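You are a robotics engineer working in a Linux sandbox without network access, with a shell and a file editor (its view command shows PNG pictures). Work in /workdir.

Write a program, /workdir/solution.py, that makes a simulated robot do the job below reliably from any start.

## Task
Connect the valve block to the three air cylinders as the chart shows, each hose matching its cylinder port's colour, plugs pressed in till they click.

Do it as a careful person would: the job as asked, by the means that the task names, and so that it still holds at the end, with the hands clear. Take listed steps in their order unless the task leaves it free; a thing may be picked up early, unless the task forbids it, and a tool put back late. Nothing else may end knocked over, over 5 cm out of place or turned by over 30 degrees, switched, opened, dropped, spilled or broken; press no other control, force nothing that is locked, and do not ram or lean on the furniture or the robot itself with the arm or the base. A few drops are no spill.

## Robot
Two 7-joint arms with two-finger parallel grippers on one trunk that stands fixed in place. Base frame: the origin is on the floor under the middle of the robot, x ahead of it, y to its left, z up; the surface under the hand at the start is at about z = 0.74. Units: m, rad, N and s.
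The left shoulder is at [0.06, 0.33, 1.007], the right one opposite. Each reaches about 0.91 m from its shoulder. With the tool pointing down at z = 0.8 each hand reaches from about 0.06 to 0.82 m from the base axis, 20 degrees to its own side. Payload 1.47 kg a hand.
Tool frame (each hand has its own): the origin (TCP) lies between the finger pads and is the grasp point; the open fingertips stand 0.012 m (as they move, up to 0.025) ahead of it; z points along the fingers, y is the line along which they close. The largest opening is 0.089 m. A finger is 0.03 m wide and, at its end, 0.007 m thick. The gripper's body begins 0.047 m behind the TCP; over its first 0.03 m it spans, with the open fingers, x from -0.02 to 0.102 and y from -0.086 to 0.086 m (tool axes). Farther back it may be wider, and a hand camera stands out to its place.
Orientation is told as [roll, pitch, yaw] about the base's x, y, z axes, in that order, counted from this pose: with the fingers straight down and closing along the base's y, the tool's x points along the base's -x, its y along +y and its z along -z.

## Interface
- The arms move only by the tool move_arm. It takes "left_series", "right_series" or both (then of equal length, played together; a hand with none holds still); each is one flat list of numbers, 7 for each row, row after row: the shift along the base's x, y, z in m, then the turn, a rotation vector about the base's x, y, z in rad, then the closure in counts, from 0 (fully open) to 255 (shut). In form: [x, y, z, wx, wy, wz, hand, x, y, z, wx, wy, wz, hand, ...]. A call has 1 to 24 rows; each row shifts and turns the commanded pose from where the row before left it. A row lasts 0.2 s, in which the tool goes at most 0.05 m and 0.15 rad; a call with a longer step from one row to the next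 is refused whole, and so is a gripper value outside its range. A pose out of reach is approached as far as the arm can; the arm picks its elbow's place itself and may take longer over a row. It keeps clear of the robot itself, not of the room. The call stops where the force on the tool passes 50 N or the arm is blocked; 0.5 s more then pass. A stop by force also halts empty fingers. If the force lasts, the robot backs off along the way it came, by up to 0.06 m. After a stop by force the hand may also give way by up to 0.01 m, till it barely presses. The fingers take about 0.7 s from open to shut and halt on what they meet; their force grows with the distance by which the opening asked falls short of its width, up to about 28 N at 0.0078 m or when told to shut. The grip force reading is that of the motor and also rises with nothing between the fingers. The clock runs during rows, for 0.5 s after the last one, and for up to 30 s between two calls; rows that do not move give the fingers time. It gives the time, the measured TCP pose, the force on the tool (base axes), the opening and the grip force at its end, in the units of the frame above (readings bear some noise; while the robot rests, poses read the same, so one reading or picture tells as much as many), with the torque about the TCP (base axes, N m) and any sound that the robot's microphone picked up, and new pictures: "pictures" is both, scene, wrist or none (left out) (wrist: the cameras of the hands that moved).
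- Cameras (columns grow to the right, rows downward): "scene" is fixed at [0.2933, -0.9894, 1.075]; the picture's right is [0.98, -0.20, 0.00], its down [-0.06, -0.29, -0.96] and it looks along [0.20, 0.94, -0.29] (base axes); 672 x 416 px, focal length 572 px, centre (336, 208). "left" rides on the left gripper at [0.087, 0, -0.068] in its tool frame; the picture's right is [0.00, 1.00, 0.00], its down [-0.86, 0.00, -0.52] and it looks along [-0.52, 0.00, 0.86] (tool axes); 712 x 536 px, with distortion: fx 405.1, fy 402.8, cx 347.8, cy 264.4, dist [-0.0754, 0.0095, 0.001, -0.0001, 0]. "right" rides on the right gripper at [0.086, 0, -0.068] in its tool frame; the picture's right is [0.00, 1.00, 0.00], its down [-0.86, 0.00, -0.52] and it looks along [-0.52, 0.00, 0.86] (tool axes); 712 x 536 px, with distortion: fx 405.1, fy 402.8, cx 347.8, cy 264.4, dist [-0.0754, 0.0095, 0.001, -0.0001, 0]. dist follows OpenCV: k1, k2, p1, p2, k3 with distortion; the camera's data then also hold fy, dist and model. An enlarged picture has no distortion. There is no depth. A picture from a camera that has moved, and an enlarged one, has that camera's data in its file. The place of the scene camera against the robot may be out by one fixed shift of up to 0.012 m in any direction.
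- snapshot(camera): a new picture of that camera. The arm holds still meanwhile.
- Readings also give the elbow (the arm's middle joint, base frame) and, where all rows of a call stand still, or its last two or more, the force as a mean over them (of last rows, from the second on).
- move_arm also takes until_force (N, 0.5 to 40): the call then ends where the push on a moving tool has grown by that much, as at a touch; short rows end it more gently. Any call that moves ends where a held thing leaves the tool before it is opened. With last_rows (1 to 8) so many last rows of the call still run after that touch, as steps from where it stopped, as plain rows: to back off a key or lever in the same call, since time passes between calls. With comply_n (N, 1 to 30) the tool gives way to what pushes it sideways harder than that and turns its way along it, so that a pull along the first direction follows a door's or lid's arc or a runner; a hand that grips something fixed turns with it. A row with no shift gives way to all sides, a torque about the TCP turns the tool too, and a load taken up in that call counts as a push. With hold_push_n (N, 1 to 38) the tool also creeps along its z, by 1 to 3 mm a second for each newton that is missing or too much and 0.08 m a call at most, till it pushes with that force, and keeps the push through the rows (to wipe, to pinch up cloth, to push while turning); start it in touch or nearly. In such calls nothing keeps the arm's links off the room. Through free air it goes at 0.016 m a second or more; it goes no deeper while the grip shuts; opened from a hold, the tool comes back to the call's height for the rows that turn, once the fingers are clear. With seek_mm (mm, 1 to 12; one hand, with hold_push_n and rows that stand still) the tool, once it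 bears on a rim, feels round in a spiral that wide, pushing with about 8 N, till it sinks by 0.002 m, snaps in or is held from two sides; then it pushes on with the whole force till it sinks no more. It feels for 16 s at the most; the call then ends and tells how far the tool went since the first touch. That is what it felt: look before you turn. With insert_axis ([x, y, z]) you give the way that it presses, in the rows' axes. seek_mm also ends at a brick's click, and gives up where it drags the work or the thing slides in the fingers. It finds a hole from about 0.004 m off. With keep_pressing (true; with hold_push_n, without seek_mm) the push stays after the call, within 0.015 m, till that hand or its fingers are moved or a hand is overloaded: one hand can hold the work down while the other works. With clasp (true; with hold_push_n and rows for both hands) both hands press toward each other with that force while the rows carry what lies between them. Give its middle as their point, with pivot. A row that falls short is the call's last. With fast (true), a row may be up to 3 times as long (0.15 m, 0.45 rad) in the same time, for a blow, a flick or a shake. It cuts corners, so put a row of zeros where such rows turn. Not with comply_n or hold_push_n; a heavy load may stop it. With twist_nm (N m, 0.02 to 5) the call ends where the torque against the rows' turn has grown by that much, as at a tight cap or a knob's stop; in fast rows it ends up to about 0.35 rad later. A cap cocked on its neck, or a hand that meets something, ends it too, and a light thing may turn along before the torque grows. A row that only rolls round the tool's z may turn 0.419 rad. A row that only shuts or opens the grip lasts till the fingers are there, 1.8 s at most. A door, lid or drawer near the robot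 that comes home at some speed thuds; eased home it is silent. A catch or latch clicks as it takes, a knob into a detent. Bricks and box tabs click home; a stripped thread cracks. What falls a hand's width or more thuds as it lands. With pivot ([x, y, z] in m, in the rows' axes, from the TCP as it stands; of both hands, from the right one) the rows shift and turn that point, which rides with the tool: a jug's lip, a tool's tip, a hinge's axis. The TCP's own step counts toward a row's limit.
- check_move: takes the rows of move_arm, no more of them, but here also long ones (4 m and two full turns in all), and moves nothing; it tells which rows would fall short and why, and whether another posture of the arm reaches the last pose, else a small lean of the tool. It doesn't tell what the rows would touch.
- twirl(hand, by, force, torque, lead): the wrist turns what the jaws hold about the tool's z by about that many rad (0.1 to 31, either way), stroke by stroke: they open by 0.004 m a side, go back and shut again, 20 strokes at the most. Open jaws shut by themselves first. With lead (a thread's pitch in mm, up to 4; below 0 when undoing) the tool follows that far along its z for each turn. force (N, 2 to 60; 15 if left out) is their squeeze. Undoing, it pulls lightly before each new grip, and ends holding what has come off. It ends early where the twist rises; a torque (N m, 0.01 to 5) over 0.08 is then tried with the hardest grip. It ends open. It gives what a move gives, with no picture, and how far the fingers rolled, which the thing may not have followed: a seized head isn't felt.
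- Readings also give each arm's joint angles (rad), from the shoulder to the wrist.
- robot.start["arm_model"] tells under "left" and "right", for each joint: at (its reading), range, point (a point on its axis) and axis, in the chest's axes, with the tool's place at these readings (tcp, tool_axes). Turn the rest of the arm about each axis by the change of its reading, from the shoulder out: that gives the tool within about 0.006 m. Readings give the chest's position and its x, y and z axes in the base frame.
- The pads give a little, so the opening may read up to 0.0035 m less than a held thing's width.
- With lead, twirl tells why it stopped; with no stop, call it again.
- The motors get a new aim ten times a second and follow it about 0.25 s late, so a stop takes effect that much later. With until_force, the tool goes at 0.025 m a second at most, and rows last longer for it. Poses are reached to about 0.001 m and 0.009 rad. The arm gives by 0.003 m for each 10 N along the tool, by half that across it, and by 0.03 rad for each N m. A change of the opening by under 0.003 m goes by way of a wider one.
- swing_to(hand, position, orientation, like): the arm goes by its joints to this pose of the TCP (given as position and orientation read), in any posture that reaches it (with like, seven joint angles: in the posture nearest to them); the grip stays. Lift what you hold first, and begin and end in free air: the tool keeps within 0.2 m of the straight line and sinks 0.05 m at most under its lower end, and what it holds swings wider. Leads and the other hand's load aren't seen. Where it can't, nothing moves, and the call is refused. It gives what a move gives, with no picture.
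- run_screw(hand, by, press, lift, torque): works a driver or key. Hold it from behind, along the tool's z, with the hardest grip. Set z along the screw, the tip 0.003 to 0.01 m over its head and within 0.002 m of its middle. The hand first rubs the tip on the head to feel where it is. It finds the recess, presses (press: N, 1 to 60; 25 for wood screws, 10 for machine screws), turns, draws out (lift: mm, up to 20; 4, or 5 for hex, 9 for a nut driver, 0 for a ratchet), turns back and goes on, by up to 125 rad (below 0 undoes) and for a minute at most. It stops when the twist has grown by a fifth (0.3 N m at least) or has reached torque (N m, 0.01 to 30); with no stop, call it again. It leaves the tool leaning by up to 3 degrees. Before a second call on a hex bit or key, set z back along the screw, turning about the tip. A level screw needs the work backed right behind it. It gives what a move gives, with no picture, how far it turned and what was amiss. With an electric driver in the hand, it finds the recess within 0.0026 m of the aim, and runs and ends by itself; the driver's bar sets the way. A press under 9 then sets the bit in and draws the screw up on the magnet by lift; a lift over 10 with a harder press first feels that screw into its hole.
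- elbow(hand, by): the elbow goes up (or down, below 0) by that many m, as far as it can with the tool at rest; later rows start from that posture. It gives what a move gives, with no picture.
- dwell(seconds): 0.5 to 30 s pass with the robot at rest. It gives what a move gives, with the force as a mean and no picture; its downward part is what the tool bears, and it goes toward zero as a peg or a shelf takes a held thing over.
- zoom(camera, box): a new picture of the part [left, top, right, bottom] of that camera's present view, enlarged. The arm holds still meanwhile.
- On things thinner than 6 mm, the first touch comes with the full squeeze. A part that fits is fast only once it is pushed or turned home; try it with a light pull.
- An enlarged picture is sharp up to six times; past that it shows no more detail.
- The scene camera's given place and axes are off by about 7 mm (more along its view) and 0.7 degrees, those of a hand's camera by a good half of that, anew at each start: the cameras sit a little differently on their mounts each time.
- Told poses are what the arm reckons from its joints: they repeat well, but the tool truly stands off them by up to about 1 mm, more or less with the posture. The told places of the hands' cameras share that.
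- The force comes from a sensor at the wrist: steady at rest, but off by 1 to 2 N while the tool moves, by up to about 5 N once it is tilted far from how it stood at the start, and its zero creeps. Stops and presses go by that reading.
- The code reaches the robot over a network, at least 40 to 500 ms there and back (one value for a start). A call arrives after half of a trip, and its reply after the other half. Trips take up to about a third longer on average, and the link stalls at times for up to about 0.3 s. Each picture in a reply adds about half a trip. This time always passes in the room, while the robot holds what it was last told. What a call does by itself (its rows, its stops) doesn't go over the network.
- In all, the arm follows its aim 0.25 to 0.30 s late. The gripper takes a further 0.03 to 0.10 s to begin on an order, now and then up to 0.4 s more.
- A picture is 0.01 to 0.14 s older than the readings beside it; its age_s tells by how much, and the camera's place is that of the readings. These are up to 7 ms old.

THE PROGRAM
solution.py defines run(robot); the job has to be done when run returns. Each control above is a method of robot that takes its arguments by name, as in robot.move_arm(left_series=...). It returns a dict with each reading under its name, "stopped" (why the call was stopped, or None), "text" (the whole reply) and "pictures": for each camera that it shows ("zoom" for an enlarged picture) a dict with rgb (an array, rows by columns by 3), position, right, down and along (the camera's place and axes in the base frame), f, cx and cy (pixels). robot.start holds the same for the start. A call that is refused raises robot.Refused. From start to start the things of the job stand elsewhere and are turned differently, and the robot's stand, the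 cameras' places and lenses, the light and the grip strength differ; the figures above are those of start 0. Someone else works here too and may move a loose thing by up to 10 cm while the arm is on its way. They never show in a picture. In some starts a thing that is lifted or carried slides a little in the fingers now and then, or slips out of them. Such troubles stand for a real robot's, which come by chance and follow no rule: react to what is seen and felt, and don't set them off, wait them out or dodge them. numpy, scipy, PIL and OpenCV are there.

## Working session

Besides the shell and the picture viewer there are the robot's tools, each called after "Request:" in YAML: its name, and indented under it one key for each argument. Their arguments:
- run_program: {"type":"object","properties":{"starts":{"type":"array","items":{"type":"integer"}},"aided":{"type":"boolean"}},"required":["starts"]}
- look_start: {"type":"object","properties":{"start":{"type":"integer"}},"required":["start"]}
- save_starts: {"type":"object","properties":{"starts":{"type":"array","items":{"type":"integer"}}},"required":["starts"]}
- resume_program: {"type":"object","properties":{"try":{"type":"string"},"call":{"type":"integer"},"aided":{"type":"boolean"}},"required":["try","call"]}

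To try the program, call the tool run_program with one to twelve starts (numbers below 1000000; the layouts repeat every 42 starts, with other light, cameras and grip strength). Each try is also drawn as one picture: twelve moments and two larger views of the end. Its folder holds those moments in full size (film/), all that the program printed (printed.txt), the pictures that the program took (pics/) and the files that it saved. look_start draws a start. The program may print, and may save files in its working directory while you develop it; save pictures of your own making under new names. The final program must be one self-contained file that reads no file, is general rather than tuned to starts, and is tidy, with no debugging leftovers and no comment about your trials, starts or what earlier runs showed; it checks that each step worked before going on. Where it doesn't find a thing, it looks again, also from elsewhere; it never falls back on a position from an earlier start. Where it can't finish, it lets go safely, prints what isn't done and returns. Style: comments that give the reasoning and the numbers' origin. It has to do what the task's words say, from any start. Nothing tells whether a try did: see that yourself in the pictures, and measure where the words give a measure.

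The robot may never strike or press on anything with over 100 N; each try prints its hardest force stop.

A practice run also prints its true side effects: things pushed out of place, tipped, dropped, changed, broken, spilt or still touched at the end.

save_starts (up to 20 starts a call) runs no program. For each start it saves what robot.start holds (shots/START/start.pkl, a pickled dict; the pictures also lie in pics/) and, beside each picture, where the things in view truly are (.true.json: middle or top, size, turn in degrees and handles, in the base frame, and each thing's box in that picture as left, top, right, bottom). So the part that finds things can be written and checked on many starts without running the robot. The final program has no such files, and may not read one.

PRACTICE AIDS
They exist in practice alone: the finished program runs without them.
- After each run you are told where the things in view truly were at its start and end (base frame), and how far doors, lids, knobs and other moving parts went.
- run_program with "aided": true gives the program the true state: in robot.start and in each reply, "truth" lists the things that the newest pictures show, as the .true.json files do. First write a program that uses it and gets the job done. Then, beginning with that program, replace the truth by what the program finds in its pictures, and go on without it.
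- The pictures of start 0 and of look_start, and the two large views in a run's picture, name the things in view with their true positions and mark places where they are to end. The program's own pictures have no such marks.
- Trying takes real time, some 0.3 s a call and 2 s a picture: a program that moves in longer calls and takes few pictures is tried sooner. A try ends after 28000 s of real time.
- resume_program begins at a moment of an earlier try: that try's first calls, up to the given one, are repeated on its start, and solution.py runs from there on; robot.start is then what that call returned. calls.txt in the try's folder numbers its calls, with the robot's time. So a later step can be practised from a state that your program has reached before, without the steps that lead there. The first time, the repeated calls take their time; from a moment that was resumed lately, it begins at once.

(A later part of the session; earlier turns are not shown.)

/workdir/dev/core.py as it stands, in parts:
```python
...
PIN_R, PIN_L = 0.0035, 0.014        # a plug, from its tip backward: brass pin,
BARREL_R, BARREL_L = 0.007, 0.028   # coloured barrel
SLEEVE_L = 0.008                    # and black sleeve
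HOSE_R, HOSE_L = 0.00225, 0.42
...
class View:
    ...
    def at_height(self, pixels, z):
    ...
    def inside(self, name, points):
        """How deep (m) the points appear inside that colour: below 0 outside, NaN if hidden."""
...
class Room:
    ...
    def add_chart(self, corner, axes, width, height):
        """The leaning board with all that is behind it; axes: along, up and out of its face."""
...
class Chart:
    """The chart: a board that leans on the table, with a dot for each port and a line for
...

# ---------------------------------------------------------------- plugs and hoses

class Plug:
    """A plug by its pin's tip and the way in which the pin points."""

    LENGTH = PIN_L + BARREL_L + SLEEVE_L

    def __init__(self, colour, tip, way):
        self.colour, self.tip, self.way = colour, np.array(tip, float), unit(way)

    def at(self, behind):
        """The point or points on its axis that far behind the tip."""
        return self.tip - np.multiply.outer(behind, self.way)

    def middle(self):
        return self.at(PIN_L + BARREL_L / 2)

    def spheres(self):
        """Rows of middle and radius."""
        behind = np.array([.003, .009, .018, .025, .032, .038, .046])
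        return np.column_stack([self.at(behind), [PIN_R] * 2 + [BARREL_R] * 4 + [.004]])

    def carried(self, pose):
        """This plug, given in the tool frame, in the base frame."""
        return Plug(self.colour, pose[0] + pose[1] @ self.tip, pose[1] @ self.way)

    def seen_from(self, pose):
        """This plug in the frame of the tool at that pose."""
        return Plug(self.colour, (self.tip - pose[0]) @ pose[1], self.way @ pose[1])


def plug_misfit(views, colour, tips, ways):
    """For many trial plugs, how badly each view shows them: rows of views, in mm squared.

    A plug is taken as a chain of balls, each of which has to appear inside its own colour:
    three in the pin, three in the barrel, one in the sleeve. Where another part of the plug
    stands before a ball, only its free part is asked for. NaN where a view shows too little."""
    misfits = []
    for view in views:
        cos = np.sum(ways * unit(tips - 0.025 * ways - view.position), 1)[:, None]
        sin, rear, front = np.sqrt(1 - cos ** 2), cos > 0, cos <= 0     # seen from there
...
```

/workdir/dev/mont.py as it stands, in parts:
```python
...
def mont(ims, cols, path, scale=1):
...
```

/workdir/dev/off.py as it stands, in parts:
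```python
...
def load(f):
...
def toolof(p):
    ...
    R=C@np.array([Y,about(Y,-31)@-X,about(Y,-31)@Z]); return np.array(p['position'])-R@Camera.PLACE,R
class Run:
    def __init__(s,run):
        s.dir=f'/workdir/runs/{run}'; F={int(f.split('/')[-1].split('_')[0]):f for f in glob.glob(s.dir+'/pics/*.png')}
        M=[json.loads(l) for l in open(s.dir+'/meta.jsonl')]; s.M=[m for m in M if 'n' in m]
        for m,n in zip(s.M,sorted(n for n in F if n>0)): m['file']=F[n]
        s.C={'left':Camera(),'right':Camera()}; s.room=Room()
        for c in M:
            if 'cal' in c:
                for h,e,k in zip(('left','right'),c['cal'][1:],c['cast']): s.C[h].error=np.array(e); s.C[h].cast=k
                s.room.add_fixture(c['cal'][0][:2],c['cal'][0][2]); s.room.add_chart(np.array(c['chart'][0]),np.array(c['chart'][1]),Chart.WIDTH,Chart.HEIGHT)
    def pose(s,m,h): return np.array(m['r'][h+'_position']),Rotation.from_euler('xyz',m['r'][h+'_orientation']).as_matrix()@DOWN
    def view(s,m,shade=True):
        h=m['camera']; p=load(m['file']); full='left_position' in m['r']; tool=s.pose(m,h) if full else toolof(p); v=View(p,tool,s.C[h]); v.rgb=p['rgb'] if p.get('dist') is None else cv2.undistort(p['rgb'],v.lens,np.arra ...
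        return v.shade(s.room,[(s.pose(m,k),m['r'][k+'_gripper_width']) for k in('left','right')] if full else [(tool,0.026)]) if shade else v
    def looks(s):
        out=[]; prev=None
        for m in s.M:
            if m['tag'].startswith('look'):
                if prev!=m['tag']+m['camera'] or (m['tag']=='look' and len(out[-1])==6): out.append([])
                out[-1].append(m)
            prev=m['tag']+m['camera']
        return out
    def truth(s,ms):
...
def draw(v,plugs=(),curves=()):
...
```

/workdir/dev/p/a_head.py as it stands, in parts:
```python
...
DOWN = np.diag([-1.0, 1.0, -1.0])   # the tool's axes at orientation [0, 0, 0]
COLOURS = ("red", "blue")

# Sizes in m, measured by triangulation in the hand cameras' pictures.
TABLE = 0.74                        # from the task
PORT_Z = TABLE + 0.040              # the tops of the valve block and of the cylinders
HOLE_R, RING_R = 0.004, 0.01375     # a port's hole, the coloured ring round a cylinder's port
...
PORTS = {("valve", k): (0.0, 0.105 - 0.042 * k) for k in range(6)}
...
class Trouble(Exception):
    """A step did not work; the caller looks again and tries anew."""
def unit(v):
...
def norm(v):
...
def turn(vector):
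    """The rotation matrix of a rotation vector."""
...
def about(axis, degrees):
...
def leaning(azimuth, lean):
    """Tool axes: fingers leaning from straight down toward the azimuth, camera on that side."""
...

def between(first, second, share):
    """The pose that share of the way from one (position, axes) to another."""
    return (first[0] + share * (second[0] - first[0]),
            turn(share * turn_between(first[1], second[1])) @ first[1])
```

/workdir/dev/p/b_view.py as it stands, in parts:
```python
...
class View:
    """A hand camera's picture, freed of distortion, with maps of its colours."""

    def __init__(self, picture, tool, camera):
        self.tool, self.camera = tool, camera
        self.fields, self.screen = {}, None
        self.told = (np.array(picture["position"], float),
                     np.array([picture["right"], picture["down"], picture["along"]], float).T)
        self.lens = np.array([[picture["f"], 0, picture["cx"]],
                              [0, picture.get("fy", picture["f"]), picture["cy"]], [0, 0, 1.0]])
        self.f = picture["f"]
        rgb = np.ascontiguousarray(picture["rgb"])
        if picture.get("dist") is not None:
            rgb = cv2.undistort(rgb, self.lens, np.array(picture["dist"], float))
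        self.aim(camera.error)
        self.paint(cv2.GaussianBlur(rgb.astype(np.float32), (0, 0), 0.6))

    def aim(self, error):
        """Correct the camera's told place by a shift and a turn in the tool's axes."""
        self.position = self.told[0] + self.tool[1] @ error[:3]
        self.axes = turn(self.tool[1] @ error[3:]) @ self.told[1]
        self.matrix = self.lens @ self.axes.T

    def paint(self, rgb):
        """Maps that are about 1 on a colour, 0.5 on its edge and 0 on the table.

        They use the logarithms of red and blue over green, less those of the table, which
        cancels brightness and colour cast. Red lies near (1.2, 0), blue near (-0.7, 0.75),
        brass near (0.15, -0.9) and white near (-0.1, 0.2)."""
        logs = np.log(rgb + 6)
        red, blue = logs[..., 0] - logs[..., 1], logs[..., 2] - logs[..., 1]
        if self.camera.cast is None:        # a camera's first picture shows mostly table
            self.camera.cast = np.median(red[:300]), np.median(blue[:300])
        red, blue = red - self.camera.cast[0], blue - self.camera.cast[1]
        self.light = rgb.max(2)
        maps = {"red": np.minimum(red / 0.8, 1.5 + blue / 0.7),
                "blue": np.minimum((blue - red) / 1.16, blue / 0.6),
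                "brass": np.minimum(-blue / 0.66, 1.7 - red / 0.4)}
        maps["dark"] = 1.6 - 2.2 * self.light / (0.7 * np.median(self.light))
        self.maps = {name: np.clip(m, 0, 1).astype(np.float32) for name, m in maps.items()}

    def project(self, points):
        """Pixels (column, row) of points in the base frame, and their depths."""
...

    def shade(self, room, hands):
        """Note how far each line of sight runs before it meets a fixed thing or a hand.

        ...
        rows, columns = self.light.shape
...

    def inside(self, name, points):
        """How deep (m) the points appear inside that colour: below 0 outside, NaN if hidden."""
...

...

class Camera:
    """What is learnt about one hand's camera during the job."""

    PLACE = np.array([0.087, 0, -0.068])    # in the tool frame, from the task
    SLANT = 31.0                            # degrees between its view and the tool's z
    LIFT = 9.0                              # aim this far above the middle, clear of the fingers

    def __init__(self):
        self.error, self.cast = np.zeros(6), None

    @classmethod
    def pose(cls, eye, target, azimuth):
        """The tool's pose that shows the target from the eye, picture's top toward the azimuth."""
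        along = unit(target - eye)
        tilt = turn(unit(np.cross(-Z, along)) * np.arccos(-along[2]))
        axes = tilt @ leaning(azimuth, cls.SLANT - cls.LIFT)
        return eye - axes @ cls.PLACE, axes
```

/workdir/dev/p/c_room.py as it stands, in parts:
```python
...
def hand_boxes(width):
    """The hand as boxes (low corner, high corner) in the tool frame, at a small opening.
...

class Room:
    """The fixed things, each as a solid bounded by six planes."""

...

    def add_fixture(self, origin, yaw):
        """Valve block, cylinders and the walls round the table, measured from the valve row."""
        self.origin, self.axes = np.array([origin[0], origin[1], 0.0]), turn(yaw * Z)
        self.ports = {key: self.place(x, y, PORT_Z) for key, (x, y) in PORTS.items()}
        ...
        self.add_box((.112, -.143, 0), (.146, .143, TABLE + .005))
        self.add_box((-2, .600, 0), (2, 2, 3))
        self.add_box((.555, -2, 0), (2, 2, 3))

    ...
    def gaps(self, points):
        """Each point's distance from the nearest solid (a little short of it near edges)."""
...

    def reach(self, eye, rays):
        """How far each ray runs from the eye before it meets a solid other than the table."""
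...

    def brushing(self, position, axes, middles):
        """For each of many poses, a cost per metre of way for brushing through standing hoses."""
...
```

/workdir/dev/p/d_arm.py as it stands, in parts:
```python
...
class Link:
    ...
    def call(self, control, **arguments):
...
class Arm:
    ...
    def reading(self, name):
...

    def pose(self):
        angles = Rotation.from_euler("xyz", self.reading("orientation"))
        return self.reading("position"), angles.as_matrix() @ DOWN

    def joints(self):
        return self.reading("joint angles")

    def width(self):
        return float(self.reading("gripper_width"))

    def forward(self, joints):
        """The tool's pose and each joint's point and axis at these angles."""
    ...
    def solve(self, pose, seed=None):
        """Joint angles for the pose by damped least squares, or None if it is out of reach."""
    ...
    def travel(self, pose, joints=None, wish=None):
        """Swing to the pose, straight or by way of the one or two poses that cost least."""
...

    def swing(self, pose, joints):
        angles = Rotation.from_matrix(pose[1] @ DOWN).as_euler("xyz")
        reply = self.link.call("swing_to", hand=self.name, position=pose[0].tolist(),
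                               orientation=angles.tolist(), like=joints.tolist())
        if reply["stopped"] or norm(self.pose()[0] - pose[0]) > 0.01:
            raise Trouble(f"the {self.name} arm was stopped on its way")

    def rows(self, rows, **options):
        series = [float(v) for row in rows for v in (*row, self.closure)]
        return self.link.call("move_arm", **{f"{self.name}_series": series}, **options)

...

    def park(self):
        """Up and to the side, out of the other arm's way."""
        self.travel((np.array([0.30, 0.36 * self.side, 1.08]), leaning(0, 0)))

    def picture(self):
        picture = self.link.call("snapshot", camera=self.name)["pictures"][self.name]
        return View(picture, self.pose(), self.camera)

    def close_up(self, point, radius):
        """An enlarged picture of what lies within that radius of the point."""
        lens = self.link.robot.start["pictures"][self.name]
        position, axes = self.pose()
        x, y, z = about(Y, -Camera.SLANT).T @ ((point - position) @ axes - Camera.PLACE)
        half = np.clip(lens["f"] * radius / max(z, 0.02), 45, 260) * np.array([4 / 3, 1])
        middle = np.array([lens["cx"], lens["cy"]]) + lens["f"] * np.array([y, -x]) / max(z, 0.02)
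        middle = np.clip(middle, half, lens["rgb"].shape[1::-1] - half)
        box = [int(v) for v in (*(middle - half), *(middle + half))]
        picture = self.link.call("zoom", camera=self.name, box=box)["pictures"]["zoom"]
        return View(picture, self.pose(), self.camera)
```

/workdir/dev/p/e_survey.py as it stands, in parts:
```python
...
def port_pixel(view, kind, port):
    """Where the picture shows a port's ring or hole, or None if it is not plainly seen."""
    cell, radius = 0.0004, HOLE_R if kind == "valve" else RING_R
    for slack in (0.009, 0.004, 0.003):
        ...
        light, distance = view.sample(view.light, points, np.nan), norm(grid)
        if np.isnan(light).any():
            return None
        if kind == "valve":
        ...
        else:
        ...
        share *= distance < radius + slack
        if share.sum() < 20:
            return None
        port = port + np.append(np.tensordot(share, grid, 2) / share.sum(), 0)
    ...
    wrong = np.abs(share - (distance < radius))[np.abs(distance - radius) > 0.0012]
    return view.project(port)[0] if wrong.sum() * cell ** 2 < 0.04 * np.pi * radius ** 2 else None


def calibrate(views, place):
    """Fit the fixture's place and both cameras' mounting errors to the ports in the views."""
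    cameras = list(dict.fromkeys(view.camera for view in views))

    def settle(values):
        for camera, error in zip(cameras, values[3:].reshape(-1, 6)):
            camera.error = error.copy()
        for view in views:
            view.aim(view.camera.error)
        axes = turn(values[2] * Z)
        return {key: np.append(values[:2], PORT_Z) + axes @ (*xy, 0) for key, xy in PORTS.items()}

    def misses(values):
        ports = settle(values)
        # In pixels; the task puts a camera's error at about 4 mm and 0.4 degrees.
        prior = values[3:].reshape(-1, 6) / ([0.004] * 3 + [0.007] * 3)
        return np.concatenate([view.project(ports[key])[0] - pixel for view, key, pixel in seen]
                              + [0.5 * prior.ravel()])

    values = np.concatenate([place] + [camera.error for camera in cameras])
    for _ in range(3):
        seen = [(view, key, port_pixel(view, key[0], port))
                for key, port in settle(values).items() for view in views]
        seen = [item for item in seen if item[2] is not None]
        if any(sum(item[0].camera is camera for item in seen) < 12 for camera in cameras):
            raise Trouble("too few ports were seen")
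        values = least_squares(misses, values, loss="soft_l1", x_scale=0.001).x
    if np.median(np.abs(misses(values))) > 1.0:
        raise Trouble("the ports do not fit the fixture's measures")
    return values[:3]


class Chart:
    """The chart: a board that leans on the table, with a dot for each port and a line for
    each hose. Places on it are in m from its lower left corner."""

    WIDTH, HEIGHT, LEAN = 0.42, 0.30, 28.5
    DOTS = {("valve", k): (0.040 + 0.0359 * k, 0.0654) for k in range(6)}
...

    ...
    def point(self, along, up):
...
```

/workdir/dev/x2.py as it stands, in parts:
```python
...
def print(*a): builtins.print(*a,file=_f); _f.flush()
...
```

View /workdir/view/a.png

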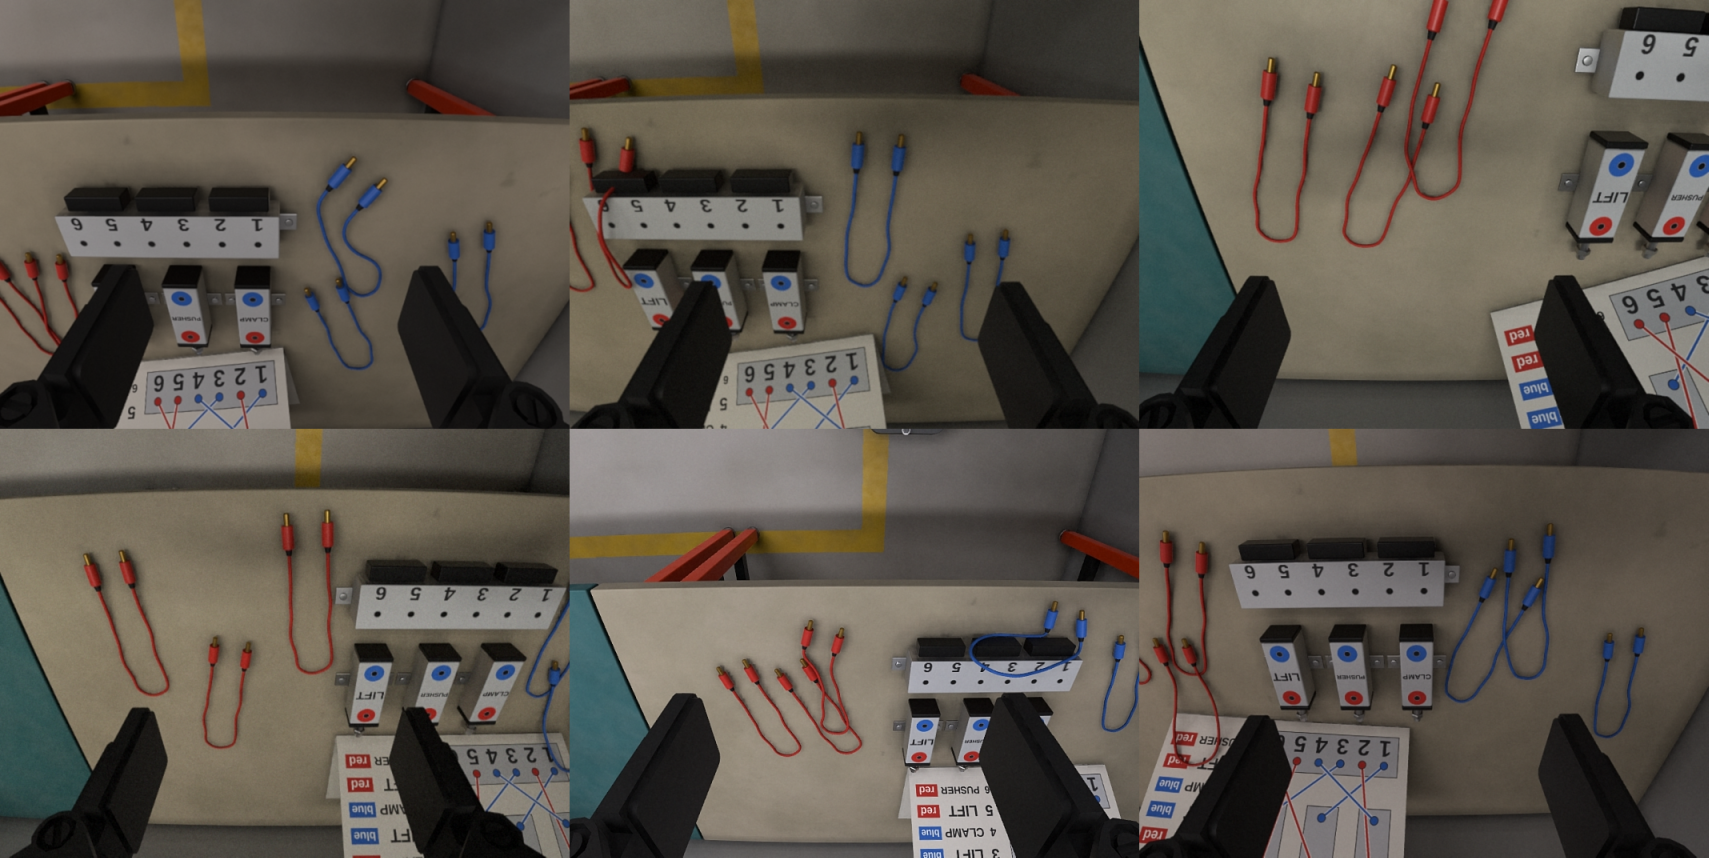

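```bash
cd /workdir/dev; cp -r p p_old; python3 - <<'E'
import re
def sub(f,a,b):
    s=open(f).read(); assert s.count(a)==1,(f,a,s.count(a)); open(f,'w').write(s.replace(a,b))
def cut(f,a,b,new):
    s=open(f).read(); i=s.index(a); j=s.index(b,i) if b else len(s); open(f,'w').write(s[:i]+new+s[j:])
cut('p/a_head.py','def between(first',None,'''def corrected(pose, screws, zeros):
    """Where a pose on an arm's last link truly is if the joints' zeros are off by that much."""
    spin, shift = (zeros @ screws).reshape(2, 3)
    return pose[0] + np.cross(spin, pose[0]) + shift, turn(spin) @ pose[1]
''')
cut('p/b_view.py','    def __init__(self, picture, tool','    def paint','''    def __init__(self, picture, camera, tool_axes, screws, hands):
        self.camera, self.tool_axes, self.screws, self.hands = camera, tool_axes, screws, hands
        self.fields, self.screen = {}, None
        self.told = (np.array(picture["position"], float),
                     np.array([picture["right"], picture["down"], picture["along"]], float).T)
        self.lens = np.array([[picture["f"], 0, picture["cx"]],
                              [0, picture.get("fy", picture["f"]), picture["cy"]], [0, 0, 1.0]])
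        self.f = picture["f"]
        rgb = np.ascontiguousarray(picture["rgb"])
        if picture.get("dist") is not None:
            rgb = cv2.undistort(rgb, self.lens, np.array(picture["dist"], float))
        self.aim()
        self.paint(cv2.GaussianBlur(rgb.astype(np.float32), (0, 0), 0.6))

    def aim(self):
        """Correct the camera's told place by what is known of its errors."""
        shift, spin, zeros = np.split(self.camera.error, [3, 6])
        mounted = (self.told[0] + self.tool_axes @ shift, turn(self.tool_axes @ spin) @ self.told[1])
        self.position, self.axes = corrected(mounted, self.screws, zeros)
        self.matrix = self.lens @ self.axes.T

''')
cut('p/b_view.py','    def shade(self','    def inside','''    def shade(self, room):
        """Note, for every second pixel, the depth at which a fixed thing or a hand is met."""
        rows, columns = self.light.shape
        rays = self.rays(np.indices((columns // 2 + 1, rows // 2 + 1)).T * 2)
        self.screen = room.reach(self.position, rays, self.hands) * (rays @ self.axes[:, 2])
        return self

''')
cut('p/b_view.py','class Camera:',None,'''class Camera:
    """What is learnt about one hand's camera during the job."""

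    PLACE = np.array([0.087, 0, -0.068])    # in the tool frame, from the task
    SLANT = 31.0                            # degrees between its view and the tool's z
    LIFT = 11.0                             # aim this far above the middle, clear of the fingers

    def __init__(self):
        # Its mount's shift and turn in the tool's axes, then the zeros of the arm's joints.
        self.error, self.cast = np.zeros(13), None

    @classmethod
    def pose(cls, eye, target, azimuth):
        """The tool's pose that shows the target from the eye, picture's top toward the azimuth."""
        along = unit(target - eye)
        tilt = turn(unit(np.cross(-Z, along)) * np.arccos(-along[2]))
        axes = tilt @ leaning(azimuth, cls.SLANT - cls.LIFT)
        return eye - axes @ cls.PLACE, axes

    @classmethod
    def slopes(cls, pose, points):
        """How far to the right and down the points lie per m of depth, and their depths."""
        x, y, z = (((points - pose[0]) @ pose[1] - cls.PLACE) @ about(Y, -cls.SLANT)).T
        z = np.maximum(z, 0.02)
        return y / z, -x / z, z

    @classmethod
    def shows(cls, pose, points):
        """Whether the points lie in the picture and outside the wedge that the fingers fill."""
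        right, down, _ = cls.slopes(pose, points)
        return (np.abs(right) < 0.78) & (np.abs(down) < 0.58) & (
            (down < 0.05) | (np.abs(right) > 0.23 + 0.8 * down))
''')
cut('p/c_room.py','    def reach(self','    def brushing','''    def reach(self, eye, rays, hands=()):
        """How far each ray runs from the eye before it meets one of the hands, which are given
        as (pose, opening), or a solid other than the table."""
        solids = list(zip(self.normals[1:], self.offsets[1:]))
        for pose, width in hands:
            solids += [box_planes(low - 0.001, high + 0.001, *pose) for low, high in hand_boxes(width)]
        flat = rays.reshape(-1, 3).T.astype(np.float32)
        reach = np.full(flat.shape[1], 9, np.float32)
        for normals, offsets in solids:
            slope = normals.astype(np.float32) @ flat + np.float32(1e-9)
            meets = (offsets - normals @ eye).astype(np.float32)[:, None] / slope
            enter = np.where(slope < 0, meets, -9).max(0)
            leave = np.where(slope > 0, meets, 9).min(0)
            reach = np.where((0 < enter) & (enter < leave), np.minimum(reach, enter), reach)
        return reach.reshape(rays.shape[:-1])

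''')
cut('p/c_room.py','class Room:','    def add_fixture','''def box_planes(low, high, origin, axes):
    """The outward normals and the offsets of a box's six faces."""
    normals = np.concatenate([axes.T, -axes.T])
    return normals, normals @ origin + np.concatenate([high, -np.array(low)])


class Room:
    """The fixed things, each as a solid bounded by six planes."""

    def __init__(self):
        self.hoses = np.zeros((0, 3))       # points on the hoses that stand up from the table
        self.clear()

    def clear(self):
        self.normals, self.offsets = np.zeros((0, 6, 3)), np.zeros((0, 6))
        self.origin, self.axes, self.ports = np.zeros(3), np.eye(3), {}
        self.add_box((0.2, -2, 0), (2, 2, TABLE))

    def add(self, normals, offsets):
        self.normals = np.concatenate([self.normals, [normals]])
        self.offsets = np.concatenate([self.offsets, [offsets]])

    def add_box(self, low, high):
        self.add(*box_planes(low, high, self.origin, self.axes))

''')
sub('p/c_room.py','''    def add_fixture(self, origin, yaw):
        """Valve block, cylinders and the walls round the table, measured from the valve row."""
        self.origin, self.axes = np.array([origin[0], origin[1], 0.0]), turn(yaw * Z)''','''    def add_fixture(self, x, y, yaw):
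        """Valve block, cylinders and what stands round the table, measured from the valve row."""
        self.origin, self.axes = np.array([x, y, 0.0]), turn(yaw * Z)''')
sub('p/c_room.py','''        self.add_box((-2, .600, 0), (2, 2, 3))
        self.add_box((.555, -2, 0), (2, 2, 3))''','''        self.add_box((-2, .600, 0), (2, 2, 3))                           # walls
        self.add_box((.555, -2, 0), (2, 2, 3))
        self.add_box((-.135, -2, 0), (2, -.720, 1.0))                    # things on the next table''')
sub('p/d_arm.py','''    def pose(self):
        angles = Rotation.from_euler("xyz", self.reading("orientation"))
        return self.reading("position"), angles.as_matrix() @ DOWN
''','''    def pose(self):
        angles = Rotation.from_euler("xyz", self.reading("orientation"))
        told = self.reading("position"), angles.as_matrix() @ DOWN
        return corrected(told, self.screws(self.joints()), self.camera.error[6:])

    def screws(self, joints):
        """For each joint, how the last link turns and shifts per radian."""
        _, points, axes = self.forward(joints)
        return np.hstack([axes, np.cross(points, axes)])
''')
cut('p/d_arm.py','    def swing(self','    def rows','''    def swing(self, pose, joints):
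        position, axes = corrected(pose, self.screws(joints), -self.camera.error[6:])
        angles = Rotation.from_matrix(axes @ DOWN).as_euler("xyz")
        reply = self.link.call("swing_to", hand=self.name, position=position.tolist(),
                               orientation=angles.tolist(), like=joints.tolist())
        if reply["stopped"] or norm(self.pose()[0] - pose[0]) > 0.01:
            raise Trouble(f"the {self.name} arm was stopped on its way")

''')
cut('p/d_arm.py','    def aim(self',None,'''    def park(self):
        """Up and to the side, out of the other arm's way."""
        pose = np.array([0.30, 0.36 * self.side, 1.10]), leaning(0, 0)
        if norm(self.pose()[0] - pose[0]) > 0.02:
            self.travel(pose)

    def viewpoints(self, points, count, distances, lowest=45, known=0.0, blockers=NO_SPHERES):
        """Poses with their joint angles from which the camera places the points best.

        A view fixes a point across its line of sight, the better the nearer it is. Among drawn
        poses, at these distances and at least that many degrees above the points, the one is
        taken each time that shrinks the points' ellipsoids of doubt most."""
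        poses, news = [], []
        hand = [(self.other.pose(), self.other.width())]
        for _ in range(400):
            target = points[self.chance.integers(len(points), size=4)].mean(0)
            rise = np.degrees(np.arcsin(self.chance.uniform(np.sin(np.radians(lowest)), 1)))
            away = about(Z, self.chance.uniform(-180, 180)) @ about(Y, -rise) @ X
            eye = target + self.chance.uniform(*distances) * away
            pose = Camera.pose(eye, target, self.chance.uniform(-100, 100))
            if self.room.gaps(pose[0]) < 0.05 or norm(pose[0] - self.points[0]) > 0.95:
                continue
            rays, far = unit(points - eye), norm(points - eye)
            seen = Camera.shows(pose, points) & (self.room.reach(eye, rays, hand) > far - 0.005)
            offsets = blockers[:, :3] - eye
            along = np.clip(rays @ offsets.T, 0, far[:, None])
            seen &= (np.sum(offsets ** 2, 1) - 2 * along * (rays @ offsets.T) + along ** 2
                     > blockers[:, 3] ** 2).all(1)
            poses.append(pose)
            news.append((np.eye(3) - rays[:, None] * rays[:, :, None])
                        * (seen / far ** 2)[:, None, None])
        news, chosen, solved = np.array(news), [], {}
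        known = known + np.eye(3) * 0.1 / np.mean(distances) ** 2 + 0 * news[0]
        for _ in range(count):
            gains = (np.linalg.slogdet(known + news)[1] - np.linalg.slogdet(known)[1]).mean(1)
            here, options = chosen[-1][1] if chosen else self.joints(), []
            for index in np.argsort(-gains)[:(gains > 0).sum()]:
                if index not in solved:
                    solved[index] = self.free_posture(poses[index])
                if solved[index] is not None:
                    effort = np.abs(solved[index] - here).max() + self.POSTURE @ solved[index] ** 2
                    options.append((np.log(gains[index]) - 0.07 * effort, index))
                if len(options) == 10:
                    break
            if not options:
                break
            index = max(options)[1]
            chosen.append((poses[index], solved[index]))
            known, news[index] = known + news[index], 0
        return chosen

    def free_posture(self, pose):
        """Joint angles for the pose if they leave 0.03 m of room all round, else None."""
        joints = self.solve(pose)
        if joints is None:
            return None
        shapes = self.shapes(joints)
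        return joints if self.gaps(*shapes)[0] > 0.03 and not self.room.brushing(*shapes)[0] else None

    def tour(self, viewpoints, radius=None, point=None):
        """Pictures from the viewpoints, the nearest first; enlarged if a radius is given."""
        views, viewpoints = [], list(viewpoints)
        while viewpoints:
            viewpoints.sort(key=lambda stop: -np.abs(stop[1] - self.joints()).max())
            try:
                self.travel(*viewpoints.pop())
            except Trouble:
                continue                    # the other viewpoints may do
            views.append(self.close_up(point, radius) if radius else self.picture())
        return views

    def view(self, picture):
        hands = [(arm.pose(), arm.width()) for arm in (self, self.other)]
        view = View(picture, self.camera, self.pose()[1], self.screws(self.joints()), hands)
        return view.shade(self.room)

    def picture(self):
        return self.view(self.link.call("snapshot", camera=self.name)["pictures"][self.name])

    def close_up(self, point, radius):
        """An enlarged picture of what lies within that radius of the point."""
        lens = self.link.robot.start["pictures"][self.name]
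        right, down, depth = Camera.slopes(self.pose(), point)
        half = np.clip(lens["f"] * radius / depth, 45, 260) * np.array([4 / 3, 1])
        middle = np.array([lens["cx"], lens["cy"]]) + lens["f"] * np.array([right, down])
        middle = np.clip(middle, half, lens["rgb"].shape[1::-1] - half)
        box = [int(v) for v in (*(middle - half), *(middle + half))]
        return self.view(self.link.call("zoom", camera=self.name, box=box)["pictures"]["zoom"])
''')
sub('p/a_head.py','COLOURS = ("red", "blue")\n','COLOURS = ("red", "blue")\nNO_SPHERES = np.zeros((0, 4))       # spheres are rows of middle and radius\n')
cut('p/e_survey.py','def calibrate','class Chart','''def calibrate(views, place):
    """Fit the fixture's place, the cameras' mounts and the joints' zeros to the ports seen."""
    cameras = list(dict.fromkeys(view.camera for view in views))
    # The task puts a camera off by about 4 mm and 0.4 degrees and the tool by about 1 mm,
    # which is what 1.5 mrad in each joint makes.
    expected = [0.004] * 3 + [0.007] * 3 + [0.0015] * 7

    def settle(values):
        for camera, error in zip(cameras, values[3:].reshape(len(cameras), -1)):
            camera.error = error.copy()
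        for view in views:
            view.aim()
        axes = turn(values[2] * Z)
        return np.array([np.append(values[:2], PORT_Z) + axes @ (*xy, 0) for xy in PORTS.values()])

    def misses(values):
        """In units of the 0.3 pixels to which a port is read."""
        ports = settle(values)
        errors = (np.array([view.project(ports)[0] for view in views])[seen] - pixels[seen]) / 0.3
        return np.append(errors, values[3:].reshape(len(cameras), -1) / expected)

    values = np.concatenate([place] + [camera.error for camera in cameras])
    for _ in range(3):
        ports = settle(values)
        pixels = np.array([[port_pixel(view, key[0], port) for key, port in zip(PORTS, ports)]
                           for view in views])
        seen = np.isfinite(pixels[..., 0])
        for camera in cameras:
            if sum(row.sum() >= 3 for row, view in zip(seen, views) if view.camera is camera) < 5:
                raise Trouble("too few ports were seen")
        values = least_squares(misses, values, loss="soft_l1", f_scale=2, x_scale=0.001).x
    if np.median(np.abs(misses(values))) > 2:
        raise Trouble("the ports do not fit the fixture's measures")
    return values[:3]


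''')
s=open('p/e_survey.py').read()
s=s.replace('''    """Where the picture shows a port's ring or hole, or None if it is not plainly seen."""
    cell, radius = 0.0004, HOLE_R if kind == "valve" else RING_R''','''    """Where the picture shows a port's ring or hole; NaN if it is not plainly seen."""
    cell, radius, unseen = 0.0004, HOLE_R if kind == "valve" else RING_R, np.full(2, np.nan)''')
s=s.replace('''        if np.isnan(light).any():
            return None''','''        if np.isnan(light).any():
            return unseen''').replace('''        if share.sum() < 20:
            return None''','''        if share.sum() < 20:
            return unseen''').replace('''    return view.project(port)[0] if wrong.sum() * cell ** 2 < 0.04 * np.pi * radius ** 2 else None''','''    whole = wrong.sum() * cell ** 2 < 0.04 * np.pi * radius ** 2
    return view.project(port)[0] if whole else unseen''')
open('p/e_survey.py','w').write(s)
E
python3 - <<'E'
import json,glob,numpy as np
import pickle
d=pickle.load(open('/workdir/shots/3/start.pkl','rb')); print(d.keys()); print(d['text'][:1500] if 'text' in d else '')
E
cat /workdir/runs/015_start3/printed.txt | head
```

```text
dict_keys(['stopped', 'text', 't', 'left_position', 'left_orientation', 'left_contact_force', 'left_ft_torque', 'left_gripper_width', 'left_gripper_force', 'left_joint angles', 'left_elbow', 'right_position', 'right_orientation', 'right_contact_force', 'right_ft_torque', 'right_gripper_width', 'right_gripper_force', 'right_joint angles', 'right_elbow', 'chest position', 'chest axes', 'pictures', 'arm_model'])
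t: 0.0
left_position: [0.3832, 0.0813, 1.0984]
left_orientation: [0.0, 0.0, 0.0]
left_contact_force: [0.0, 0.0, 0.0]
left_ft_torque: [0.0, 0.0, 0.0]
left_gripper_width: 0.0888
left_gripper_force: 0.0
left_joint angles: [0.66, -0.234, -0.003, 1.911, -0.002, 1.466, -2.485]
left_elbow: [0.0471, 0.341, 1.304]
right_position: [0.5269, -0.357, 1.0151]
right_orientation: [0.0, -0.002, 0.0]
right_contact_force: [0.0, 0.0, 0.0]
right_ft_torque: [0.0, 0.0, 0.0]
right_gripper_width: 0.0888
right_gripper_force: 0.0
right_joint angles: [-1.641, -0.38, 1.398, 1.925, 0.389, 1.304, 2.779]
right_elbow: [0.119, -0.2332, 1.2819]
chest position: [-0.0001, 0.0002, 1.007]
chest axes: [[1.0, 0.0, 0.0], [0.0, 1.0, 0.0], [0.0, 0.0, 1.0]]
```

```bash
cd /workdir/dev; python3 - <<'E'
def cut(f,a,b,new):
    s=open(f).read(); i=s.index(a); j=s.index(b,i) if b else len(s); open(f,'w').write(s[:i]+new+s[j:])
open('p/f_plugs.py','w').write('''

# ---------------------------------------------------------------- plugs

class Plug:
    """A plug by its pin's tip and the way in which the pin points."""

    LENGTH = PIN_L + BARREL_L + SLEEVE_L
    MIDDLE = PIN_L + BARREL_L / 2

    def __init__(self, colour, tip, way, port=None):
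        self.colour, self.tip, self.way = colour, np.array(tip, float), unit(way)
        self.port, self.misfit = port, 0.0

    def at(self, behind):
        """The point or points on its axis that far behind the tip."""
        return self.tip - np.multiply.outer(behind, self.way)

    def middle(self):
        return self.at(self.MIDDLE)

    def spheres(self):
        behind = np.array([.003, .009, .018, .025, .032, .038, .046])
        return np.column_stack([self.at(behind), [PIN_R] * 2 + [BARREL_R] * 4 + [.004]])

    def carried(self, pose):
        """This plug, given in the tool frame, in the base frame."""
        return Plug(self.colour, pose[0] + pose[1] @ self.tip, pose[1] @ self.way)

    def seen_from(self, pose):
        """This plug in the frame of the tool at that pose."""
        return Plug(self.colour, (self.tip - pose[0]) @ pose[1], self.way @ pose[1])


# Points on a plug's outline as (behind the tip, sideways, toward the bulge of the end's ellipse),
# in mm. The rims are taken 40 degrees round, where neither the pin nor the sleeve covers them.
PIN_OUTLINE = np.array([(0.3, 0, -3.2), (3, 3.5, 0), (3, -3.5, 0), (9, 3.5, 0), (9, -3.5, 0)]) / 1000
BARREL_OUTLINE = np.array([(behind, sign * sideways, bulge) for sign in (1, -1)
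                           for behind, sideways, bulge in ((14.3, 5.2, -4.4), (20, 7, 0), (36, 7, 0),
                                                           (41.7, 5.2, 4.4))]) / 1000


def plug_misfit(views, colour, tips, ways):
    """For many trial plugs, how badly each view's colours follow their outlines.

    One row for each view: about 0.5 for a true plug, NaN where the view shows too little."""
    misfits = []
    for view in views:
        sight = tips - Plug.MIDDLE * ways - view.position
        cos = np.sum(ways * unit(sight), 1)[:, None]        # above 0 when seen from behind
        sideways = unit(np.cross(ways, sight))
        frame = np.stack([-ways, sideways, np.sign(cos) * np.cross(sideways, ways)], 1)
        pin = view.inside("brass", tips[:, None] + PIN_OUTLINE @ frame)
        pin[(PIN_L - PIN_OUTLINE[:, 0]) * np.sqrt(1 - cos ** 2) < 0.007 * cos] = np.nan
        barrel = view.inside(colour, tips[:, None] + BARREL_OUTLINE @ frame)
        core = np.minimum(view.inside(colour, tips - Plug.MIDDLE * ways) - 0.005, 0)
        core[np.abs(cos[:, 0]) > 0.8] = np.nan              # pin or sleeve stand before it
        # An edge is read to 0.6 pixels and the plug's sizes are good to 0.35 mm.
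        noise = np.hypot(0.6 * norm(sight) / view.f, 0.00035)[:, None]
        off = np.clip(np.column_stack([pin, barrel, core]) / noise, -12, 12)
        # Colour beyond the outline counts little, since a neighbour may be the reason.
        cost = np.minimum(np.log1p(off ** 2), np.where(off > 0, 2, 9))
        known = np.isfinite(off)
        cost = np.where(known, cost, 0.8).mean(1)
        misfits.append(np.where(known.sum(1) >= 4, cost, np.nan))
    return np.array(misfits)


def mean_misfit(misfits, unseen):
    """The mean over the views; one more, imagined view keeps what few views show from winning."""
    return (np.nansum(misfits, 0) + unseen) / (np.isfinite(misfits).sum(0) + 1)


def fit_plug(views, guess, penalty, spread=0.002, swing=0.1, rounds=14):
    """The plug near the guess that suits the views best, by drawing ever closer trials."""
    chance = np.random.default_rng(0)
    trials = np.append(guess.middle(), guess.way) + chance.normal(0, [spread] * 3 + [swing] * 3,
                                                                  (500, 6))
    for count in range(rounds):
        trials[:, 3:] = ways = unit(trials[:, 3:])
        tips = trials[:, :3] + Plug.MIDDLE * ways
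        misfit = mean_misfit(plug_misfit(views, guess.colour, tips, ways), 2.0)
        best = np.argsort(misfit + penalty(tips, ways))[:25]
        plug = Plug(guess.colour, tips[best[0]], ways[best[0]], guess.port)
        plug.misfit = misfit[best[0]]
        # Differences among the best trials give steps that suit the shape of the valley.
        elite = trials[best]
        first, second, third = chance.integers(25, size=(3, 175))
        steps = 0.7 * (elite[second] - elite[third])
        steps += chance.normal(0, [0.0005] * 3 + [0.02] * 3, (175, 6)) * 0.85 ** count
        trials = np.vstack([elite, elite[first // 3] + steps])
    return plug


def sinking(room):
    """A penalty for trial plugs that stand inside the fixed things."""
    def penalty(tips, ways):
        return sum(100 * np.maximum(radius - room.gaps(tips - behind * ways), 0)
                   for behind, radius in ((.002, PIN_R), (.018, BARREL_R), (.040, BARREL_R)))
    return penalty


def find_plugs(views, room, colour, seated):
    """The loose plugs of that colour: thick patches on which the views agree, with a brass pin."""
    spots = [np.zeros((0, 3))]
    for view in views:
        mask = (view.maps[colour] > 0.5).astype(np.uint8)
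        thickness = cv2.distanceTransform(mask, cv2.DIST_L2, 5)
        peaks = np.argwhere((thickness >= cv2.dilate(thickness, np.ones((5, 5)))) & (thickness > 3.2))
        peaks = peaks[np.unique(peaks // 5, axis=0, return_index=True)[1], ::-1]
        points = view.at_height(peaks[:, None], np.arange(TABLE - 0.02, TABLE + 0.26, 0.002))
        spots.append(points.reshape(-1, 3))
    spots = np.concatenate(spots)
    lack = np.clip(6.5 - 1000 * np.array([view.inside(colour, spots) for view in views]), 0, 5)
    score = mean_misfit(lack, 3.5)
    spots = spots[np.argsort(score)[:(score < 2.8).sum()]]
    spots = spots[room.gaps(spots) > 0.003]
    for plug in seated:
        spots = spots[norm(spots - plug.middle()) > 0.016]
    plugs = []
    for _ in range(30):
        if not len(spots):
            break
        plug = fit_plug(views, Plug(colour, spots[0] + Plug.MIDDLE * Z, Z), sinking(room), 0.002, 50, 7)
        if plug.misfit < 2.5:
            plug = fit_plug(views, plug, sinking(room))
        taken = norm(spots - spots[0]) < 0.007
        pin = plug.at(np.array([.002, .006, .010]))
        pinned = sum((view.inside("brass", pin) > 0).any() for view in views) >= 2
        if plug.misfit < 1.7 and pinned:
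            plugs.append(plug)
            taken |= norm(spots[:, None] - plug.spheres()[2:6, :3]).min(1) < 0.008
        spots = spots[~taken]
    distinct = []
    for plug in sorted(plugs, key=lambda plug: plug.misfit):
        if all(norm(plug.at(.007) - other.at(.007)) > .005
               and norm(plug.middle() - other.middle()) > .010 for other in distinct):
            distinct.append(plug)
    return distinct


# ---------------------------------------------------------------- hoses

STEP = 0.006                    # a hose is followed in steps of this length
STIFFNESS = 5.0                 # the cost of one step's bend, per square radian
BENDS = np.array([(0, 0)] + [(size * np.cos(angle), size * np.sin(angle))
                             for size, count in ((0.1, 6), (0.22, 8), (0.42, 8))
                             for angle in np.arange(count) * 2 * np.pi / count])


class Trail:
    """The likeliest courses of the hose that leaves a plug, found by a beam search in space:
    each step costs for its bend and for the views that do not show the colour there."""

    HALF = round(HOSE_L / STEP / 2)

    def __init__(self, views, room, plug, steps):
        points, ways, costs = plug.at(np.array([Plug.LENGTH])), -plug.way[None], np.zeros(1)
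        self.layers = [(points, ways, costs, np.zeros(1, int))]
        for _ in range(steps):
            first = unit(np.cross(ways, (0.13, 0.07, 1)))
            frame = np.stack([first, np.cross(ways, first)], 1)
            ways = unit(ways[:, None] + BENDS @ frame)
            points = (points[:, None] + STEP * ways).reshape(-1, 3)
            costs = (costs[:, None] + STIFFNESS * norm(BENDS) ** 2).ravel()
            ways = ways.reshape(-1, 3)
            # Of the courses that end alike only the cheapest goes on.
            keep = self.thinned(np.hstack([points / 0.0012, ways / 0.2]), costs, 1)
            lack = 1.8 - 1000 * np.array([view.inside(plug.colour, points[keep]) for view in views])
            costs[keep] += mean_misfit(np.log1p(np.clip(lack, 0, 4) ** 2), 1.0)
            costs[keep] += 300 * np.maximum(0.001 - room.gaps(points[keep]), 0)
            # A limit for each neighbourhood leaves room for the other branch at a crossing.
            keep = keep[self.thinned(points[keep] / 0.008, costs[keep], 30)[:300]]
            points, ways, costs = points[keep], ways[keep], costs[keep]
            self.layers.append((points, ways, costs, keep // len(BENDS)))

    @staticmethod
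    def thinned(places, costs, limit):
        """The indices of the cheapest few in each unit cell, the cheapest first."""
        cells = np.floor(places).astype(np.int64) @ 1009 ** np.arange(places.shape[1])
        order = np.lexsort((costs, cells))
        rank = np.arange(len(order)) - np.searchsorted(cells[order], cells[order])
        order = order[rank < limit]
        return order[np.argsort(costs[order])]

    def course(self, step, index):
        points = []
        for layer in self.layers[step::-1]:
            points.append(layer[0][index])
            index = layer[3][index]
        return np.array(points[::-1])

    def alone(self):
        """Cost and course of the best whole hose, wherever it ends."""
        return self.layers[-1][2][0], self.course(len(self.layers) - 1, 0)

    def joined(self, other):
        """Cost and course of the best hose that meets the other trail half way."""
        (points, ways, costs, _), theirs = self.layers[self.HALF], other.layers[self.HALF]
        gap, way = theirs[0] - points[:, None], unit(ways[:, None] - theirs[1])
        along = np.sum(gap * way, -1)
        total = (costs[:, None] + theirs[2] + (along / 0.008) ** 2
                 + (norm(gap - along[..., None] * way) / 0.002) ** 2
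                 + STIFFNESS * norm(ways[:, None] + theirs[1]) ** 2 / (1 + np.abs(along) / STEP))
        mine, its = np.unravel_index(total.argmin(), total.shape)
        self.along = along[mine, its]
        return total.min(), np.concatenate([self.course(self.HALF, mine),
                                            other.course(self.HALF, its)[::-1]])
''')
s=open('off.py').read()
i=s.index('class Run:'); j=s.index('    def looks')
open('off_old.py','w').write(s[:i]+'''class Run:
    def __init__(s,run):
        s.dir=f'/workdir/runs/{run}'; F={int(f.split('/')[-1].split('_')[0]):f for f in glob.glob(s.dir+'/pics/*.png')}
        M=[json.loads(l) for l in open(s.dir+'/meta.jsonl')]; s.M=[m for m in M if 'n' in m]
        for m,n in zip(s.M,sorted(n for n in F if n>0)): m['file']=F[n]
        s.C={'left':Camera(),'right':Camera()}; s.room=Room()
        for c in M:
            if 'cal' in c:
                for h,e,k in zip(('left','right'),c['cal'][1:],c['cast']): s.C[h].error[:6]=e; s.C[h].cast=k
                s.room.add_fixture(*c['cal'][0]); s.room.add_chart(np.array(c['chart'][0]),np.array(c['chart'][1]),Chart.WIDTH,Chart.HEIGHT)
    def view(s,m):
        h=m['camera']; p=load(m['file']); tool=toolof(p); v=View(p,s.C[h],tool[1],np.zeros((7,6)),[(tool,0.026)]); v.rgb=p['rgb'] if p.get('dist') is None else cv2.undistort(p['rgb'],v.lens,np.array(p['dist']))
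        return v.shade(s.room)
'''+s[j:])
E
cat p/[a-g]_*.py > core.py; cat > t12.py <<'E'
from off_old import *
R=Run(sys.argv[1]); ims=[]
for ms in R.looks()[:int(sys.argv[2])]:
    t=time.time(); V=[R.view(m) for m in ms]; t1=time.time(); c='red' if ms[0]['camera']=='right' else 'blue'
    T=[p for p in R.truth(ms) if p.colour==c]
    S=[Plug(c,p-PIN_L*Z,-Z,k) for k,p in R.room.ports.items() if any(norm(o.at(.021)-p-0.007*Z)<0.006 for o in T)]
    P=find_plugs(V,R.room,c,S); t2=time.time(); out=[]
    for p in P:
        o=min(T,key=lambda o:norm(o.at(.021)-p.at(.021))); e=p.at(.021)-o.at(.021)
        out.append('%.2f:%.1f/%.1f/%d'%(p.misfit,norm(e)*1e3,e@p.way*1e3,np.degrees(np.arccos(min(1,abs(p.way@o.way))))))
    E=S+P; TR=[Trail(V,R.room,p,Trail.HALF) for p in E]; t3=time.time(); C=np.zeros((len(E),)*2); curves=[]
    for i,j in itertools.combinations(range(len(E)),2):
        C[i,j],cv=TR[i].joined(TR[j]); C[j,i]=TR[i].along*1e3 if C[i,j]<99 else 0
        if C[i,j]<60: curves.append(cv)
    print(ms[0]['n'],len(S),len(P),' '.join(out),'t %.1f %.1f %.1f %.1f'%(t1-t,t2-t1,t3-t2,time.time()-t3)); print(np.minimum(C,999).round().astype(int))
    ims+=[draw(v,E,curves) for v in (V[3],V[5])]
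mont(ims,4,'/workdir/view/a.png',0.7)
E
python3 t12.py 015_start9 6
```

```text
29 0 6 0.48:0.8/0.3/1 0.49:1.6/-0.0/0 0.50:1.4/0.6/1 0.75:137.6/112.3/27 0.78:117.5/111.6/28 0.86:1.3/0.1/2 t 0.8 3.4 1.5 0.2
[[  0  38  23 391 567  23]
 [-18   0  29 351 544  24]
 [-17 -25   0 290 581  27]
 [  0   0   0   0  30 846]
 [  0   0   0 -15   0 363]
 [ -8 -16  23   0   0   0]]
71 1 5 0.51:1.4/-0.8/0 0.69:1.3/-0.7/3 0.74:169.8/169.4/47 0.76:163.8/161.8/23 0.81:1.4/-0.6/6 t 0.8 3.5 1.6 0.2
[[  0 125  19 999 999  24]
 [  0   0  21 999 999  37]
 [  1 -19   0 999 999  62]
 [  0   0   0   0  29 999]
 [  0   0   0 -16   0 875]
 [-17 -34 -19   0   0   0]]
111 0 6 0.62:1.3/1.1/1 0.69:2.0/1.2/2 0.70:1.9/0.9/0 0.72:2.0/0.6/9 0.77:1.9/1.5/1 0.80:1.6/1.4/2 t 0.7 3.6 1.4 0.2
[[  0 966 999 500 487  53]
 [  0   0 927 999  49 758]
 [  0   0   0  42 852 541]
 [  0   0 -20   0 671 999]
 [  0 -22   0   0   0 999]
 [-23   0   0   0   0   0]]
151 1 5 0.60:2.4/1.7/1 0.61:2.2/1.3/0 0.65:2.2/1.9/1 0.70:2.4/1.6/1 0.72:3.1/-2.0/4 t 0.7 3.0 1.6 0.2
[[  0 999 999 999 999  39]
 [  0   0  46 999 489 999]
 [  0 -23   0 705 999 999]
 [  0   0   0   0  50 999]
 [  0   0   0 -23   0 999]
 [-23   0   0   0   0   0]]
193 2 4 0.68:2.1/-1.8/6 0.69:1.0/-0.6/7 0.72:146.6/-87.1/9 0.77:112.3/-89.3/11 t 0.7 3.5 1.4 0.2
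[[  0  34 999 999 999 999]
 [-15   0 999 999 999 999]
 [  0   0   0  27  63  54]
 [  0   0 -16   0  30 134]
 [  0   0  17  18   0  29]
 [  0   0 -38   0 -16   0]]
220 2 4 0.67:1.2/-1.0/4 0.70:1.6/-0.9/7 0.75:156.9/-100.1/9 0.77:123.9/-103.5/13 t 0.7 3.5 1.5 0.2
[[  0  34 999 999 999 999]
 [-11   0 999 999 999 999]
 [  0   0   0  27  36 205]
 [  0   0 -16   0 147  53]
 [  0   0  25   0   0  29]
 [  0   0   0  36 -16   0]]
```

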